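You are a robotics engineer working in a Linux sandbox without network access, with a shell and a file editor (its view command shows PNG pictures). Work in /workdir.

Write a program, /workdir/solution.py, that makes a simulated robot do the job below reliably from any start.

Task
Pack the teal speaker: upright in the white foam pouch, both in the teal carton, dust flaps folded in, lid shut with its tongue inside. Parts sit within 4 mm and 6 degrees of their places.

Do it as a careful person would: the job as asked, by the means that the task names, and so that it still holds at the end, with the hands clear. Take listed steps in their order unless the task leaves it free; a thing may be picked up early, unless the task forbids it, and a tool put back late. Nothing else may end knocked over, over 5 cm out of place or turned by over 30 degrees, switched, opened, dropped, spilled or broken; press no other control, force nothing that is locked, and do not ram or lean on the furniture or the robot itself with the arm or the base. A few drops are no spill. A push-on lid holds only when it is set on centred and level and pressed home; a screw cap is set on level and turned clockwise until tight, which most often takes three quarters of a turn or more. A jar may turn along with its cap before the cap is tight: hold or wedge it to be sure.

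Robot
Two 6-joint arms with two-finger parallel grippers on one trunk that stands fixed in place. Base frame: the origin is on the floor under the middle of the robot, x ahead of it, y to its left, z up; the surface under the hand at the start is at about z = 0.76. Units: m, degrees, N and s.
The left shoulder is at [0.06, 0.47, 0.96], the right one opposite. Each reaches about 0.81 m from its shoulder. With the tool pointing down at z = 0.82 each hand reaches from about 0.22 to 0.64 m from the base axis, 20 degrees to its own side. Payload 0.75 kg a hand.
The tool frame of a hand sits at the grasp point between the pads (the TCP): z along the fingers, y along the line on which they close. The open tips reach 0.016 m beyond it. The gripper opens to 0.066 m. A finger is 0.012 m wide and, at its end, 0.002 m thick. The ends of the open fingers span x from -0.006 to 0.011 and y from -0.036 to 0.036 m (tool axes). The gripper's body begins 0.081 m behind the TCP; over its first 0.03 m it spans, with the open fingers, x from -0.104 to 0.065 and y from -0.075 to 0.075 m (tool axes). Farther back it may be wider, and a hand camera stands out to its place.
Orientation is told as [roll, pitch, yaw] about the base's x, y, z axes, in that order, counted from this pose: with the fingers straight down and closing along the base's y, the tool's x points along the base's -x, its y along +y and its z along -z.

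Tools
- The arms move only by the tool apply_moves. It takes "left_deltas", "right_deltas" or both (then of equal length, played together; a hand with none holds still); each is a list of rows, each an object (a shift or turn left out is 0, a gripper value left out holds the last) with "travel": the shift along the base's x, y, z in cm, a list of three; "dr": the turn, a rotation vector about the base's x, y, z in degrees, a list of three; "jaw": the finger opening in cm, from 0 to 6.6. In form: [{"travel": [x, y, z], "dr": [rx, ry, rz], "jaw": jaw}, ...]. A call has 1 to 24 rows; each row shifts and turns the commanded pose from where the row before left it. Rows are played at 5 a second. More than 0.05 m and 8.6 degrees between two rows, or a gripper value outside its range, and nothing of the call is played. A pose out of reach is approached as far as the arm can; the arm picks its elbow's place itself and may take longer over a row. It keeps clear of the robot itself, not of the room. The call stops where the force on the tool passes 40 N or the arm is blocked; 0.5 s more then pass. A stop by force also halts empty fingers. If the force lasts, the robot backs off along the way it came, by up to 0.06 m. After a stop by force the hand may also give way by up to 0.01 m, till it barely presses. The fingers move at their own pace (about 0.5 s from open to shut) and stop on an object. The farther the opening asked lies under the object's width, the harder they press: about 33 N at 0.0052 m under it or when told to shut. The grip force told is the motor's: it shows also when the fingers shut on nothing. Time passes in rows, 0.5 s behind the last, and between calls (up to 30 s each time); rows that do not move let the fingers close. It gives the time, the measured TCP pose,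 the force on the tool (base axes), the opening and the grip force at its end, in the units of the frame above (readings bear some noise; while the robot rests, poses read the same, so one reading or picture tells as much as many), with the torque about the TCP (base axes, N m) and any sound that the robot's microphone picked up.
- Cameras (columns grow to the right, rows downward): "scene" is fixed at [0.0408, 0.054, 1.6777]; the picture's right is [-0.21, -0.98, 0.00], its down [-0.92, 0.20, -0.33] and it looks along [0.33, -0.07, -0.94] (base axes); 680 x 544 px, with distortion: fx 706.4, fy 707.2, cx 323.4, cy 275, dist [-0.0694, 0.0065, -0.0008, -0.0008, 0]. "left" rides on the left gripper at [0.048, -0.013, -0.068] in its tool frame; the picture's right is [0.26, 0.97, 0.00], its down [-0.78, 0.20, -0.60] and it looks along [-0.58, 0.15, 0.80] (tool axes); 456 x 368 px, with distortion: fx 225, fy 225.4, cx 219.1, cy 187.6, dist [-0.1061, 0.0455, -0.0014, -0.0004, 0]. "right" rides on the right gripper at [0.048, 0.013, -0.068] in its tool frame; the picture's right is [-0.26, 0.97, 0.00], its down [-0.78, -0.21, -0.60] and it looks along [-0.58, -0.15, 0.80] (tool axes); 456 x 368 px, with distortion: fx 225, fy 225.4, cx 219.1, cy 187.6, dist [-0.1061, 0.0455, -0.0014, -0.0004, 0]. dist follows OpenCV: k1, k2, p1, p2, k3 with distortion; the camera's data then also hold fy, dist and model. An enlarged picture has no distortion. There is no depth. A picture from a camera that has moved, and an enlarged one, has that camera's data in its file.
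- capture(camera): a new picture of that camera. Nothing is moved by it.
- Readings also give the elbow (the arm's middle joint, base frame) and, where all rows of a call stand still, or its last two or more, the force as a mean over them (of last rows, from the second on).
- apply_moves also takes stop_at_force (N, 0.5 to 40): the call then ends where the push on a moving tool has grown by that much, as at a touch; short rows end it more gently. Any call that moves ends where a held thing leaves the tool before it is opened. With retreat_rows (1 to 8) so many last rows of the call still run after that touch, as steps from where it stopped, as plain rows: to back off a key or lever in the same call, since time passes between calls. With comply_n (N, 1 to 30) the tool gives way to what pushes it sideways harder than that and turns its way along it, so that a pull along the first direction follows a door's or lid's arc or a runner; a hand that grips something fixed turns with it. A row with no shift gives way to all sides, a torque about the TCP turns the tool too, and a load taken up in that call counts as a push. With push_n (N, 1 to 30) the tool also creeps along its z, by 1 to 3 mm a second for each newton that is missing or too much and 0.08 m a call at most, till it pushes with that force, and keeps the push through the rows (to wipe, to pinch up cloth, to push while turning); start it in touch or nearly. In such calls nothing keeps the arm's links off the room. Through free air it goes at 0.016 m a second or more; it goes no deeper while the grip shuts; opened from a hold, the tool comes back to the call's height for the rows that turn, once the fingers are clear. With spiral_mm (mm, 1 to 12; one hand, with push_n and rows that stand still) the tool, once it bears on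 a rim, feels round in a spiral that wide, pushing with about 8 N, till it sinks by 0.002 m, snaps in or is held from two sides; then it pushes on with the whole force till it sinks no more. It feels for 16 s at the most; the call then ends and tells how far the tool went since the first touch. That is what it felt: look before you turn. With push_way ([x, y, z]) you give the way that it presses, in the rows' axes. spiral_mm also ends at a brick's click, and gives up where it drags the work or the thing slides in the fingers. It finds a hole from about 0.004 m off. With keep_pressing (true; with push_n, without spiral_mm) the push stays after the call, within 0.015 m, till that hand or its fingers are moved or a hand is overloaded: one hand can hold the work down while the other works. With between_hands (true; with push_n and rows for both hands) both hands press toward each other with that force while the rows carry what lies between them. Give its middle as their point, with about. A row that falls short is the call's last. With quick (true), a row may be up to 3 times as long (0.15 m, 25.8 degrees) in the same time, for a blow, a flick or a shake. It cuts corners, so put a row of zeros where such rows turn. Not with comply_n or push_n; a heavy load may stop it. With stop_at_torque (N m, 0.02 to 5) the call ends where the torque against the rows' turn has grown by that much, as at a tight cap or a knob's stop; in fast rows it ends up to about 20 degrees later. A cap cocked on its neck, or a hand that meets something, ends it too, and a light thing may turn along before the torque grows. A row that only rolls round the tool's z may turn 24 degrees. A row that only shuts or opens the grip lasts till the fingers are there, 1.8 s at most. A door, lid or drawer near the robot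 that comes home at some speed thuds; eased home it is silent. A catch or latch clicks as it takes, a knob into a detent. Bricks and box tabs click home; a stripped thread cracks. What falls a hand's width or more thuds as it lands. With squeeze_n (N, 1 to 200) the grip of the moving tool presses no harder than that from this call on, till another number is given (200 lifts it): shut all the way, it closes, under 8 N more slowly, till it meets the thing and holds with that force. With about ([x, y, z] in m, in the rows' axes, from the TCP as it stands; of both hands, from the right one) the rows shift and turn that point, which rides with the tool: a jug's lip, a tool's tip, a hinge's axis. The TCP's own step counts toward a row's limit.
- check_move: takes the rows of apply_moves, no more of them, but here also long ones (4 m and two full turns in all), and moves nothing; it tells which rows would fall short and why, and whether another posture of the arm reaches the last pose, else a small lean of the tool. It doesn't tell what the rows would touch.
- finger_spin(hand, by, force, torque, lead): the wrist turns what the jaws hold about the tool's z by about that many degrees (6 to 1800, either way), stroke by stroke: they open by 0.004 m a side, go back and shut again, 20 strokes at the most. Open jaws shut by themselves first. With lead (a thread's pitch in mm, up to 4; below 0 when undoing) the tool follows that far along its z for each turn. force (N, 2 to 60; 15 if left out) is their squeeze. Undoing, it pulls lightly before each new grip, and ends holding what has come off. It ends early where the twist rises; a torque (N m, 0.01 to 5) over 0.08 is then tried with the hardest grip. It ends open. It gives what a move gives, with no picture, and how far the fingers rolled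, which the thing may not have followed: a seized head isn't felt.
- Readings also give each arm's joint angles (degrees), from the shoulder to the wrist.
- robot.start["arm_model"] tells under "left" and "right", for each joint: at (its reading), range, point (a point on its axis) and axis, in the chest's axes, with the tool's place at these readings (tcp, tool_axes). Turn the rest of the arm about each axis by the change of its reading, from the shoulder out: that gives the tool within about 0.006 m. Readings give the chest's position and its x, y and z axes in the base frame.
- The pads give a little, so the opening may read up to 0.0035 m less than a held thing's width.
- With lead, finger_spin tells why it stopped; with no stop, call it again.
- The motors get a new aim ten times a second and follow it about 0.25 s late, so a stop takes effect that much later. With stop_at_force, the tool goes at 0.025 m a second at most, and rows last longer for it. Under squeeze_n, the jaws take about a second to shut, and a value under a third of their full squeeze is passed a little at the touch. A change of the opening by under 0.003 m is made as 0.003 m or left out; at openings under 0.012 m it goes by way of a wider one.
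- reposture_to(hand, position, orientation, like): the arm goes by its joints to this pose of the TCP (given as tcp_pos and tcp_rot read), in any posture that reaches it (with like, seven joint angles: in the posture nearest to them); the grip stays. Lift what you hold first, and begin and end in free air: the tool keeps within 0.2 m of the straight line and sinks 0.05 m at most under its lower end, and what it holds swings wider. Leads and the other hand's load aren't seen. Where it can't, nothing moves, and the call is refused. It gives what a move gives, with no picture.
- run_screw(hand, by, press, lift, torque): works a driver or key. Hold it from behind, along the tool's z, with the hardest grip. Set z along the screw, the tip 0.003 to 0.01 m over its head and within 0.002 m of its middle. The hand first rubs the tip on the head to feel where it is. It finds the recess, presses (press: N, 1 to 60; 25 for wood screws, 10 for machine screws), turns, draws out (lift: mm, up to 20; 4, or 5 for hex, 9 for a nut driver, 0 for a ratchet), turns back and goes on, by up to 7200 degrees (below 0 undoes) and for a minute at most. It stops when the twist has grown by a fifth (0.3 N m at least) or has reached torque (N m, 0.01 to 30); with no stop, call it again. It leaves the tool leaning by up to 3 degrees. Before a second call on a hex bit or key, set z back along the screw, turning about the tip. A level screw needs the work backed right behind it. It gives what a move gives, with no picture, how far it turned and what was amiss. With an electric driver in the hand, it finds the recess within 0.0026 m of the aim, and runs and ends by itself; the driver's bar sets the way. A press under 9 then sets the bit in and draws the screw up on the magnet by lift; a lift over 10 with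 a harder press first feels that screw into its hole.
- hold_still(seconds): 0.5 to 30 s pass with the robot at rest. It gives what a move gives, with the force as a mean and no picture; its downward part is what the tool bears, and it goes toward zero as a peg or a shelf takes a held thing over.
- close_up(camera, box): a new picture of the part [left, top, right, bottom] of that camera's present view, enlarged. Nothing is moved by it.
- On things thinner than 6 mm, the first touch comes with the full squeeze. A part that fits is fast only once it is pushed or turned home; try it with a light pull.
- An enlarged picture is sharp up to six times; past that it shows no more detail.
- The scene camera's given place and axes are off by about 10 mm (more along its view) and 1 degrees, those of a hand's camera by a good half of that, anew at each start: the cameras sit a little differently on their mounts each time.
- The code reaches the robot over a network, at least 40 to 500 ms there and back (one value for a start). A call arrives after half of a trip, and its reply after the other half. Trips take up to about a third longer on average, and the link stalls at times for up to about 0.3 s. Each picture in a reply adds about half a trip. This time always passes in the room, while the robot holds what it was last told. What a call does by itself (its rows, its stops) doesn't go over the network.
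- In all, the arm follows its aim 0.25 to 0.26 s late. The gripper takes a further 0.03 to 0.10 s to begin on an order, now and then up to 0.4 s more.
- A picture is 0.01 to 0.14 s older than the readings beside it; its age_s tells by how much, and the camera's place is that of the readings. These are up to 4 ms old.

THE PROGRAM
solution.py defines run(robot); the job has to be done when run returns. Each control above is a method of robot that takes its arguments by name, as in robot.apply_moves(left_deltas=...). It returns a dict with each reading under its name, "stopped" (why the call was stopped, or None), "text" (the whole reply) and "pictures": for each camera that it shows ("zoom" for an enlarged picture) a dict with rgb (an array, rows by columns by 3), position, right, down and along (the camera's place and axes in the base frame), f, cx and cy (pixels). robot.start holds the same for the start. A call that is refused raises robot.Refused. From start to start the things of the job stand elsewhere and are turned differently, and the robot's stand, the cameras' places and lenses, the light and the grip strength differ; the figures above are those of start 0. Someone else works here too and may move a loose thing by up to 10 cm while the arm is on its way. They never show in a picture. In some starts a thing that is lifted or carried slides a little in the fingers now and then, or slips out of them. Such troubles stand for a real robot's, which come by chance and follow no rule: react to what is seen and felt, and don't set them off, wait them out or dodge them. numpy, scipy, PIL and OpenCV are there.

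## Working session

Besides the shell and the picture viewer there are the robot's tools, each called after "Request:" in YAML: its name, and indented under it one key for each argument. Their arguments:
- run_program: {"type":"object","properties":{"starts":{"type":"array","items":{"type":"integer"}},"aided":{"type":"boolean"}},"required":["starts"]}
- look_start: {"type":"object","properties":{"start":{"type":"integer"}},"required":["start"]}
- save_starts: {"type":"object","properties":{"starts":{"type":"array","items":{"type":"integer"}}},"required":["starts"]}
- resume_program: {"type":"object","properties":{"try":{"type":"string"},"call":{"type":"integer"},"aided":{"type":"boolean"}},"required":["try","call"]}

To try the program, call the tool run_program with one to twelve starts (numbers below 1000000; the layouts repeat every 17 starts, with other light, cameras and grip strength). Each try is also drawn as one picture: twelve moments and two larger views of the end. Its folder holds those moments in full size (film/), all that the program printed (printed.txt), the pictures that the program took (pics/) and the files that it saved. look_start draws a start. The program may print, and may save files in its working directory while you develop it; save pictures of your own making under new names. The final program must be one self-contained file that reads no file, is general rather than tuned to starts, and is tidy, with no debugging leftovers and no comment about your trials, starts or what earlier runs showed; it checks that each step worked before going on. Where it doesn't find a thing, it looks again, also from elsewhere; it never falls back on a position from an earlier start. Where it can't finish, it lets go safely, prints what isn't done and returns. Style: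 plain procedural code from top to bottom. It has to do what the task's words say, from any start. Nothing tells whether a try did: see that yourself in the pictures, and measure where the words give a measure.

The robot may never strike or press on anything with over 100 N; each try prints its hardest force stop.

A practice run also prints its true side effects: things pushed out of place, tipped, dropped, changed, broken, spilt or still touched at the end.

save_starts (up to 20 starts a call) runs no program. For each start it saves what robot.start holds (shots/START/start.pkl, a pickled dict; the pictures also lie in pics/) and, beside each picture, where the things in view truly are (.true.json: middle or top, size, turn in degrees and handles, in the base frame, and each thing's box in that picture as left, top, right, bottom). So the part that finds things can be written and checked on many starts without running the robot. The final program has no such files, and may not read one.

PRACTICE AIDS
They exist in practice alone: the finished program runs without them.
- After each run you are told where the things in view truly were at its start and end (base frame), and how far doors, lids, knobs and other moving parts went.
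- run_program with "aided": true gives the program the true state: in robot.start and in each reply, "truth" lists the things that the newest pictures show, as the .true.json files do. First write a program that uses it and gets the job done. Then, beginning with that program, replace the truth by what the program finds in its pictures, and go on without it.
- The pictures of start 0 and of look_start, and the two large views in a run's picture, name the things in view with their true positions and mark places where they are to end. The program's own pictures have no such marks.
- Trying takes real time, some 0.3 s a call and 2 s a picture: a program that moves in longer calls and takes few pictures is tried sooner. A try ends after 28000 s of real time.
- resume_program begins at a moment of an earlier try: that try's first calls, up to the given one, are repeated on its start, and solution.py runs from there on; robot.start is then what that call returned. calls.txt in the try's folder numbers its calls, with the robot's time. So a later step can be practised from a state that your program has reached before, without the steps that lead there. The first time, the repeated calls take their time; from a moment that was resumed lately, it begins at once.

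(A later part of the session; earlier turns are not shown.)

```bash
cd /workdir && cat dev/dbg.py dev/mock.py dev/mock_sol.py dev/off.py dev/plan_test.py dev/build.sh; cat solution.py | head -20
```

```text
"""Development wrapper: logs truth, calls and fit overlays of main.py."""
import sys, time, pickle, os; sys.path.insert(0, '/workdir')
import numpy as np, cv2
import main as m
from main import *
from PIL import Image
np.set_printoptions(precision=2, suppress=True, linewidth=200)
S = dict(truth={}, n=0, calls=0, out=open('dbg.txt', 'w'), t0=time.time(), fits=[])
NAMES = {'teal carton': 'carton', 'white foam pouch': 'pouch', 'teal speaker': 'speaker', 'left teal dust flap': 'f+', 'right teal dust flap': 'f-', 'teal carton lid': 'lid', 'tongue of the teal carton': 'tongue'}
def log(*a):
    print(f"[{S['calls']}]", *a, file=S['out'], flush=True)
def note(r):
    for t in r.get('truth') or []:
        if t['name'] in NAMES: S['truth'][NAMES[t['name']]] = t
def state(short=False):
    o = []
    for n, t in sorted(S['truth'].items()):
        if short and n not in ('pouch', 'speaker'): continue
        o.append(f"{n} {t['now']}" if 'now' in t else f"{n[:3]} {np.round(np.array(t['centre'])*1000).astype(int).tolist()} {t.get('yaw')} t{t.get('tilt')}")
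    return ' '.join(o)
def true_pose(n):
    t = S['truth'][n]; return frame(rz(t['yaw']*DEG), [*t['centre'][:2], t['centre'][2]-t['size'][2]/2])
def six(T): x = to_six(T); return np.r_[x[:3]*1000, x[3:]/DEG]
class Proxy:
    def __init__(s, robot): s.r = robot; s.start = robot.start; s.Refused = robot.Refused; note(robot.start)
    def __getattr__(s, k):
        f = getattr(s.r, k)
        def call(**kw):
            r = f(**kw); S['calls'] += 1; note(r); S['clock'] = r.get('clock', S.get('clock', 0))
            extra = [l for l in r['text'].split('\n') if l and not l.startswith(('left_', 'right_', 'chest', 'clock', 'taken', 'left joints', 'right joints', 'truth')) and 'times;' not in l]
            if r.get('stopped') or extra: log('  !', k, r.get('stopped'), ' | '.join(extra)[:300])
            return r
        return call
def overlay(pic, mesh, T, others, q, use=None):
    e = m.outline(mesh, T, others); img = pic['rgb'].copy()
    for p, s in zip(pixels(pic, apply(T, e['P'])), is_strong(e)):
        if np.abs(p).max() < 3000: cv2.circle(img, tuple(np.round(p*16).astype(int)), 16, (255, 0, 0) if s else (0, 0, 255), -1, cv2.LINE_AA, 4)
    cv2.putText(img, f"{S['n']} c{S['calls']} q{q:.2f}", (4, 16), 0, 0.55, (255, 255, 0), 2)
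    Image.fromarray(img).save(f"fit_{S['n']:03d}.jpg", quality=85); S['n'] += 1
_fit = m.fit
def fit(pic, mesh, T, others=(), *a, **k):
    U, q = _fit(pic, mesh, T, others, *a, **k); overlay(pic, mesh, U, others, q); S['q'] = q
    return U, q
m.fit = fit
def wrap(name, before=None, after=None):
    f = getattr(m, name)
    def g(*a, **k):
        x = before(*a, **k) if before else None
        try: r = f(*a, **k)
        except Trouble as e: log('FAIL', name, e, 'fit', S['n']-1, S.get('q')); raise
        if after: after(x, r, *a, **k)
        return r
    setattr(m, name, g); globals()[name] = g
def clock(): return S.get('clock', 0)
def after_look(before, r, arm, things, name, *a, **k):
    T = hand(arm) @ arm['mount'] @ r[1]
    log('look', arm['side'][0], name, 'fit', S['n']-1, f"q{S['q']:.2f}", 'change', six(inv(before) @ things[name]['pose'])[[0, 1, 2, 5]].round(1), 'tilt', (T[:2, 2]/DEG).round(1),
        *(('vs truth', ((things[name]['pose']-true_pose(name))[:3, 3]*1000).round(1)) if name in S['truth'] else ()))
wrap('look', lambda arm, things, name, *a, **k: things[name]['pose'], after_look)
wrap('find_fingers', None, lambda x, r, arm: log('fingers', arm['side'][0], f'q{r[1]:.2f}', six(inv(arm['given']) @ r[0])))
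wrap('find_in_scene', None, lambda x, r, robot, pic, thing: log('scene', thing['name'], f"q{S.get('q', 0):.2f}", None if r is None else six(r)[[0, 1, 5]].round()))
err = lambda arm, H, point: ((apply(hand(arm), point)-apply(H, point))*1000).round(1)
def before_settle(arm, H, point, **k): S['settle'] = (H, point, [err(arm, H, point)])
def after_settle(x, r, arm, H, point, **k): log('  settle', *S.pop('settle')[2], 'turn', six(inv(H) @ hand(arm))[3:].round(1))
wrap('settle', before_settle, after_settle)
wrap('drive', None, lambda x, r, arm, *a, **k: 'settle' in S and S['settle'][2].append(err(arm, *S['settle'][:2])))
wrap('set_jaw', None, lambda x, r, arm, gap, **k: log('  jaw', gap, k, arm['gap'], r.get(arm['side']+'_finger_force')))
wrap('lower', None, lambda x, r, arm, above, H, point: log('  lower', err(arm, H, point)))
wrap('measure_hold', lambda arm: arm['hold'], lambda x, r, arm: log('hold', 'fit', S['n']-1, f"q{S['q']:.2f}", 'gap', arm['gap'], 'change', six(inv(x @ shift(z=0.08)) @ arm['hold'] @ shift(z=0.08)).round(1), 'tips', (apply(inv(arm['hold']), TIP)*1000).round(1), state(True)))
wrap('next_move', None, lambda x, r, *a: log('== move', r[0], r[1]['side'], 'pitch', round(tilt_of(frame(DOWN) @ r[2])/DEG), r[3] if isinstance(r[3], str) else six(r[3])[[0, 1, 5]].round(), f't={clock()} real={time.time()-S["t0"]:.0f}'))
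def checkpoint(arms, things, area=None, *a):
    pickle.dump(([{k: v for k, v in arm.items() if k != 'robot'} for arm in arms], things, area, S['truth']), open(f"ck_{S['calls']}.pkl", 'wb'))
    log('checkpoint', S['calls'], state(), f't={clock()} real={time.time()-S["t0"]:.0f}')
def restore(robot, run, call):
    arms, things, area, truth = pickle.load(open(f'/workdir/runs/{run}/ck_{call}.pkl', 'rb'))
    S['calls'] = call; S['truth'] = truth; robot = Proxy(robot)
    for arm in arms:
        arm['robot'] = robot
        if 'sag' not in arm: arm['sag'] = arm['lead']-arm['way']*PLAY
    return robot, arms, things, area
wrap('carry_next', None, lambda x, r, *a: checkpoint(*a))
"""A kinematic stand-in for the simulator: renders the program's own meshes. For logic tests only."""
import sys, json, pickle, copy; sys.path.insert(0, '/workdir')
import numpy as np, cv2
import main as m
from main import *
COL = {DARK: (35, 35, 38), SHADE: (120, 120, 118), WHITE: (235, 235, 230), TEAL: (10, 170, 165)}
N = {'teal carton': 'carton', 'white foam pouch': 'pouch', 'teal speaker': 'speaker'}
def render(meshes, view, f, cx, cy, size, edge):
    w, h = size; S = 2; img = np.zeros((h*S, w*S, 3), np.uint8); img[:] = (150, 120, 80); zb = np.zeros((h*S, w*S), np.float32)
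    table = slab(rect(edge, 0.9, -0.7, 0.7), TABLE-0.02, TABLE, [DARK]*3)
    u, v = np.meshgrid((np.arange(w*S)-(S-1)/2)/S, (np.arange(h*S)-(S-1)/2)/S)
    d = np.stack([(u-cx)/f, (v-cy)/f, np.ones_like(u)], -1).astype(np.float32) @ np.float32(view[:3, :3].T)
    t = (TABLE-view[2, 3])/np.minimum(d[..., 2], -1e-6); img[view[0, 3]+t*d[..., 0] > edge] = (48, 46, 46)
    mesh = moved(join(meshes), inv(view)); C = mesh['V'][mesh['F']]
    for c, col in zip(C, mesh['C']):
        vol = np.linalg.det(c)
        if vol >= 0 or c[:, 2].max() < 0.005: continue
        if c[:, 2].min() < 0.003: x0, y0, x1, y1 = 0, 0, w*S, h*S
        else:
            p = (c[:, :2]/c[:, 2:]*f+[cx, cy])*S
            x0, y0 = np.maximum(p.min(0)-2, 0).astype(int); x1, y1 = np.minimum(p.max(0)+3, [w*S, h*S]).astype(int)
        if x1 <= x0 or y1 <= y0: continue
        X, Y = np.float32((u[0, x0:x1]-cx)/f)[None], np.float32((v[y0:y1, 0]-cy)/f)[:, None]
        e = [np.cross(c[i], c[i-1]) for i in range(3)]; a, b, cc = (np.float32(k[0])*X+np.float32(k[1])*Y+np.float32(k[2]) for k in e)
        near = (a+b+cc)/np.float32(-vol); ok = (a >= 0) & (b >= 0) & (cc >= 0) & (near > zb[y0:y1, x0:x1])
        zb[y0:y1, x0:x1][ok] = near[ok]; img[y0:y1, x0:x1][ok] = (12, 12, 12) if col == 99 else COL[col]
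    return cv2.resize(img, (w, h), interpolation=cv2.INTER_AREA)
class Mock:
    class Refused(Exception): pass
    def __init__(s, layout, hook=None, edge=0.2):
        s.start = pickle.load(open(f'/workdir/shots/{layout}/start.pkl', 'rb')); s.hook = hook; s.edge = edge
        s.pose = {N[t['name']]: frame(rz(t['yaw']*DEG), [*t['centre'][:2], TABLE]) for t in json.load(open(f'/workdir/shots/{layout}/pics/000_scene.true.json'))['things'] if t['name'] in N}
        s.folds = OPEN_FOLDS.copy(); s.inside = {}; s.clock = 0; s.n = 0; s.held = {}; s.events = []
        s.tool = {k: tool_read(s.start, k) for k in ('left', 'right')}; s.gap = {k: WIDE for k in s.tool}
        s.given = {k: inv(s.tool[k]) @ camera_of(s.start['pictures'][k]) for k in s.tool}
        s.mount = {k: s.given[k] @ shift(0.004, -0.003, 0.002) for k in s.tool}
        s.arm = {k: new_arm(s, k) for k in s.tool}
        s.cmd = dict(s.tool); s.q = {k: a['q'].copy() for k, a in s.arm.items()}; s.rng = np.random.default_rng(layout)
        for p in s.start['pictures'].values(): p.pop('dist', None); p.pop('fy', None)
    def place(s, n, T):
        for k, c in s.inside.items():
            if c == n: s.place(k, T @ inv(s.pose[n]) @ s.pose[k])
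        s.pose[n] = T
    def reply(s, **k):
        r = dict(stopped=None, text='', clock=round(s.clock, 1), **k); s.n += 1
        for side, T in s.tool.items():
            r[side+'_tcp_pos'] = T[:3, 3].round(4).tolist(); r[side+'_tcp_rot'] = Rotation.from_matrix(T[:3, :3] @ DOWN).as_euler('xyz', degrees=True).round(1).tolist()
            r[side+'_grip_width'] = s.gap[side]; r[side+'_force'] = [0, 0, 0]
        r['truth'] = [dict(name=k, centre=(s.pose[n][:3, 3]+[0, 0, HEIGHT[n]/2]).tolist(), size=[0, 0, HEIGHT[n]], yaw=round(yaw_of(s.pose[n])/DEG), tilt=round(tilt_of(s.pose[n])/DEG)) for k, n in N.items()]
        if s.hook: s.hook(s)
        return r
    def drop(s, side):
        n, _ = s.held.pop(side); T = s.pose[n]; z = TABLE
        for c in ('pouch', 'carton'):
            if c != n and s.inside.get(c) != n and norm((s.pose[c]-T)[:2, 3]) < 0.02 and n != 'carton' and n not in s.inside:
                s.inside[n] = c; z = s.pose[c][2, 3]+FLOOR[c]
        s.events.append(f'{n} falls {(T[2,3]-z)*1000:.0f} into {s.inside.get(n)}'); s.place(n, frame(rz(yaw_of(T)), [*T[:2, 3], z]))
    def apply_moves(s, left_deltas=None, right_deltas=None, **k):
        for side, rows in (('left', left_deltas), ('right', right_deltas)):
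            for row in rows or []:
                t, d = np.array(row.get('travel', [0, 0, 0]))/100, np.array(row.get('dr', [0, 0, 0]))*DEG
                assert len(rows) <= 24 and norm(t) <= 0.05 and norm(d) <= 8.6*DEG and 0 <= row.get('jaw', 1) <= 6.6000001
                s.cmd[side] = frame(turn(d) @ s.cmd[side][:3, :3], s.cmd[side][:3, 3]+t); s.clock += 0.2
                qc = inverse(s.arm[side], s.cmd[side]); P = np.array([.27, .92, .2, .1, .25, .15])*DEG
                if qc[2] < 13*DEG or (np.abs(qc[[3, 5]]) > 175*DEG).any(): s.events.append(f'limit {np.round(qc/DEG)}')
                s.q[side] = np.clip(s.q[side], qc-P, qc+P)+s.rng.normal(0, 0.03*DEG, 6); T = s.tool[side] = forward(s.arm[side], s.q[side])
                if side in s.held: s.place(s.held[side][0], T @ s.held[side][1])
                if 'jaw' in row:
                    if side in s.held:
                        if row['jaw']/100 > s.gap[side]: s.drop(side); s.gap[side] = row['jaw']/100
                    else:
                        s.gap[side] = row['jaw']/100
                        for n in ('pouch', 'speaker'):
                            p = apply(inv(s.pose[n]) @ T, TIP)
                            if row['jaw'] < 5 and abs(p[0]) < 0.03 and abs(p[1]) < 0.008 and 0.03 < p[2] < HEIGHT[n]-0.004 and side not in s.held:
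                                s.held[side] = (n, inv(T) @ s.pose[n]); s.gap[side] = 2*HALF_SIZE[n][1]; s.inside.pop(n, None)
                s.touch(side)
        s.clock += 0.6
        return s.reply()
    def touch(s, side):
        for sign in (1, -1):
            tip = apply(inv(s.pose['carton']) @ s.tool[side], TIP+[0, sign*s.gap[side]/2, 0])
            for i, (y, z, x, L) in enumerate([(FLAP_HINGE[0]-tip[0], tip[2]-FLAP_HINGE[1], tip[1], FLAP_LENGTH), (FLAP_HINGE[0]+tip[0], tip[2]-FLAP_HINGE[1], tip[1], FLAP_LENGTH), (tip[1]-LID_HINGE[0], tip[2]-LID_HINGE[1], tip[0], LID_LENGTH)]):
                a = np.arctan2(z, y)
                if abs(x) < 0.02 and 0.015 < np.hypot(y, z) < L and 0 < s.folds[i]-a < 25*DEG and s.tool[side][2, 3] < 0.97 and side not in s.held: s.folds[i] = max(a, 0)
    def picture(s, camera, box=None):
        lens = s.start['pictures'][camera]; h, w = lens['rgb'].shape[:2]
        told = camera_of(lens) if camera == 'scene' else s.tool[camera] @ s.given[camera]
        view = told @ shift(0.004, -0.003, 0.005) if camera == 'scene' else s.tool[camera] @ s.mount[camera]
        box = box or [0, 0, w, h]; k = min(w/(box[2]-box[0]), h/(box[3]-box[1]), 6); size = (int((box[2]-box[0])*k), int((box[3]-box[1])*k))
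        f, cx, cy = lens['f']*k, (lens['cx']-box[0])*k, (lens['cy']-box[1])*k
        meshes = [moved(speaker_mesh(), s.pose['speaker']), moved(pouch_mesh(), s.pose['pouch']), moved(carton_mesh(s.folds), s.pose['carton'])]
        for side in s.tool: g = fingers_mesh(s.gap[side]); meshes.append(moved(dict(g, C=g['C']*0+99), s.tool[side]))
        s.clock += 0.1
        return dict(rgb=render(meshes, view, f, cx, cy, size, s.edge), position=told[:3, 3], right=told[:3, 0], down=told[:3, 1], along=told[:3, 2], f=f, cx=cx, cy=cy)
    def capture(s, camera): return s.reply(pictures={camera: s.picture(camera)})
    def close_up(s, camera, box): return s.reply(pictures={'zoom': s.picture(camera, box)})
    def hold_still(s, seconds): return s.reply()
    def report(s):
        six = lambda T: (to_six(T)*np.repeat([1000, 1/DEG], 3)).round(1)[[0, 1, 2, 5]].tolist()
        return f"t={s.clock:.0f} calls={s.n} {s.events} spe {six(inv(s.pose['pouch']) @ s.pose['speaker'])} pou {six(inv(s.pose['carton']) @ s.pose['pouch'])} folds {(s.folds/DEG).round()}"
if __name__ == '__main__':
    import os; os.makedirs('/tmp/mock', exist_ok=True); os.chdir('/tmp/mock'); sys.path.insert(0, '/workdir/dev'); import dbg
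    for layout in map(int, sys.argv[1:]):
        r = Mock(layout); m.run(dbg.Proxy(r)); print(layout, r.report())
import sys, os; sys.path[:0] = ['/workdir', '/workdir/dev']; os.makedirs('/tmp/mock', exist_ok=True); os.chdir('/tmp/mock')
from mock import *
import solution
for layout in map(int, sys.argv[1:]):
    r = Mock(layout); solution.run(r); print(layout, r.report())
"""Offline picture tests."""
import sys, json, pickle, glob; sys.path[:0] = ['/workdir', '/workdir/dev']
import numpy as np, cv2
from PIL import Image
from main import *
from mont import mont
np.set_printoptions(precision=2, suppress=True, linewidth=200)
def load(path):
    d = json.load(open(path.replace('.png', '.json'))); d = {k: np.array(v) if isinstance(v, list) else v for k, v in d.items()}
    d['rgb'] = np.array(Image.open(path).convert('RGB')); return d
def view_of(arm, pic):
    arm['q'] = inverse(arm, camera_of(pic) @ inv(arm['given'])); return hand(arm) @ arm['mount']
def six(T): x = to_six(T); return np.r_[x[:3]*1000, x[3:]/DEG]
def draw(pic, mesh, T, others, text='', k=1):
    e = outline(mesh, T, others); img = cv2.resize(pic['rgb'], None, fx=k, fy=k, interpolation=cv2.INTER_CUBIC)
    for p, s in zip(pixels(pic, apply(T, e['P'])), is_strong(e)):
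        if np.abs(p).max() < 3000: cv2.circle(img, tuple(np.round(((p+0.5)*k-0.5)*16).astype(int)), 16, (255, 0, 0) if s else (0, 0, 255), -1, cv2.LINE_AA, 4)
    cv2.putText(img, text, (4, 16), 0, 0.5, (255, 255, 0), 2); return img
import sys, json, pickle, time; sys.path.insert(0,'/workdir')
from main import *
class R: start = pickle.load(open('/workdir/shots/3/start.pkl','rb'))
arms = [new_arm(R, s) for s in ('left','right')]
N = {'teal carton': 'carton', 'white foam pouch': 'pouch', 'teal speaker': 'speaker'}
def layout(s):
    things = new_things()
    for t in json.load(open(f'/workdir/shots/{s}/pics/000_scene.true.json'))['things']:
        if t['name'] in N: things[N[t['name']]]['pose'] = frame(rz(t['yaw']*DEG), [*t['centre'][:2], TABLE])
    return things
def play(things, area):
    o = ''; t0 = time.time()
    for k in range(6):
        if not transfers(things): break
        try: name, arm, hold, goal = next_move(arms, things, area)
        except Trouble as e: o += ' FAIL ' + str(e); break
        pitch = tilt_of(frame(DOWN) @ hold)/DEG
        if isinstance(goal, str):
            o += f" | {name[:3]}>{goal[:3]} {arm['side'][0]} p{pitch:.0f} c{way_into(arms, things, name, goal)[0]:.1f}"; del things[name]
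        else:
            o += f" | {name[:3]}>({goal[0,3]:.2f},{goal[1,3]:+.2f},{yaw_of(goal)/DEG:.0f}) {arm['side'][0]} p{pitch:.0f}"; things[name]['pose'] = goal
    else: o += ' LOOP'
    return o + f' [{time.time()-t0:.1f}s]'
if __name__ == '__main__':
    for s in range(17):
        area = work_area(pickle.load(open(f'/workdir/shots/{s}/start.pkl','rb'))['pictures']['scene'], layout(s))
        print(s, np.round(area,2).ravel(), play(layout(s), area))
#!/bin/sh
cat /workdir/src/*.py > /workdir/main.py
import sys; sys.path.insert(0, '/workdir/dev')
from exp import *
def run(robot):
    x = X(robot, '020_start5', 215); L, R = x.arms; robot = x.robot
    CL, CR = pickle.load(open('/workdir/runs/020_start5/poses.pkl', 'rb'))
    push = lambda a, r=0.046: CR @ slanted(arc(r, a*DEG), -90*DEG, 60*DEG)
    def go(a, b, r=0.046): drive(R, [joints_for(R, push(u, r)) for u in np.linspace(a, b, int(abs(a-b)/4)+2)[1:]], touching=True)
    front = lambda: apply(inv(CL) @ hand(L), TIP)
    def tongue(a, t): return np.array([-34+66.7*np.cos(a*DEG)+16*np.sin((a+90-t)*DEG)+0.75, 118+66.7*np.sin(a*DEG)-16*np.cos((a+90-t)*DEG)])
    def steps(tag, arm, d, done, n=20):
        o = []
        for _ in range(n):
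            nudge(arm, d(*peek.last) if callable(d) else d); peek.last = peek(robot)
            o.append('%.1f/%.1f' % peek.last + '[%.1f,%.1f]' % tuple(tongue(*peek.last)) + ('(%.1f,%.1f)' % tuple(front()[1:]*1000) if arm is L else ''))
            if done(*peek.last): break
        log(tag, *o)
    go(20, 9, 0.052); peek.last = peek(robot)
    steps('unfold', R, lambda a, t: [0, 0, -0.001], lambda a, t: t <= 58)
    nudge(R, [0, -0.02, 0.04], 3); x.see('free'); go(50, 50)
    lean = 32*DEG
```

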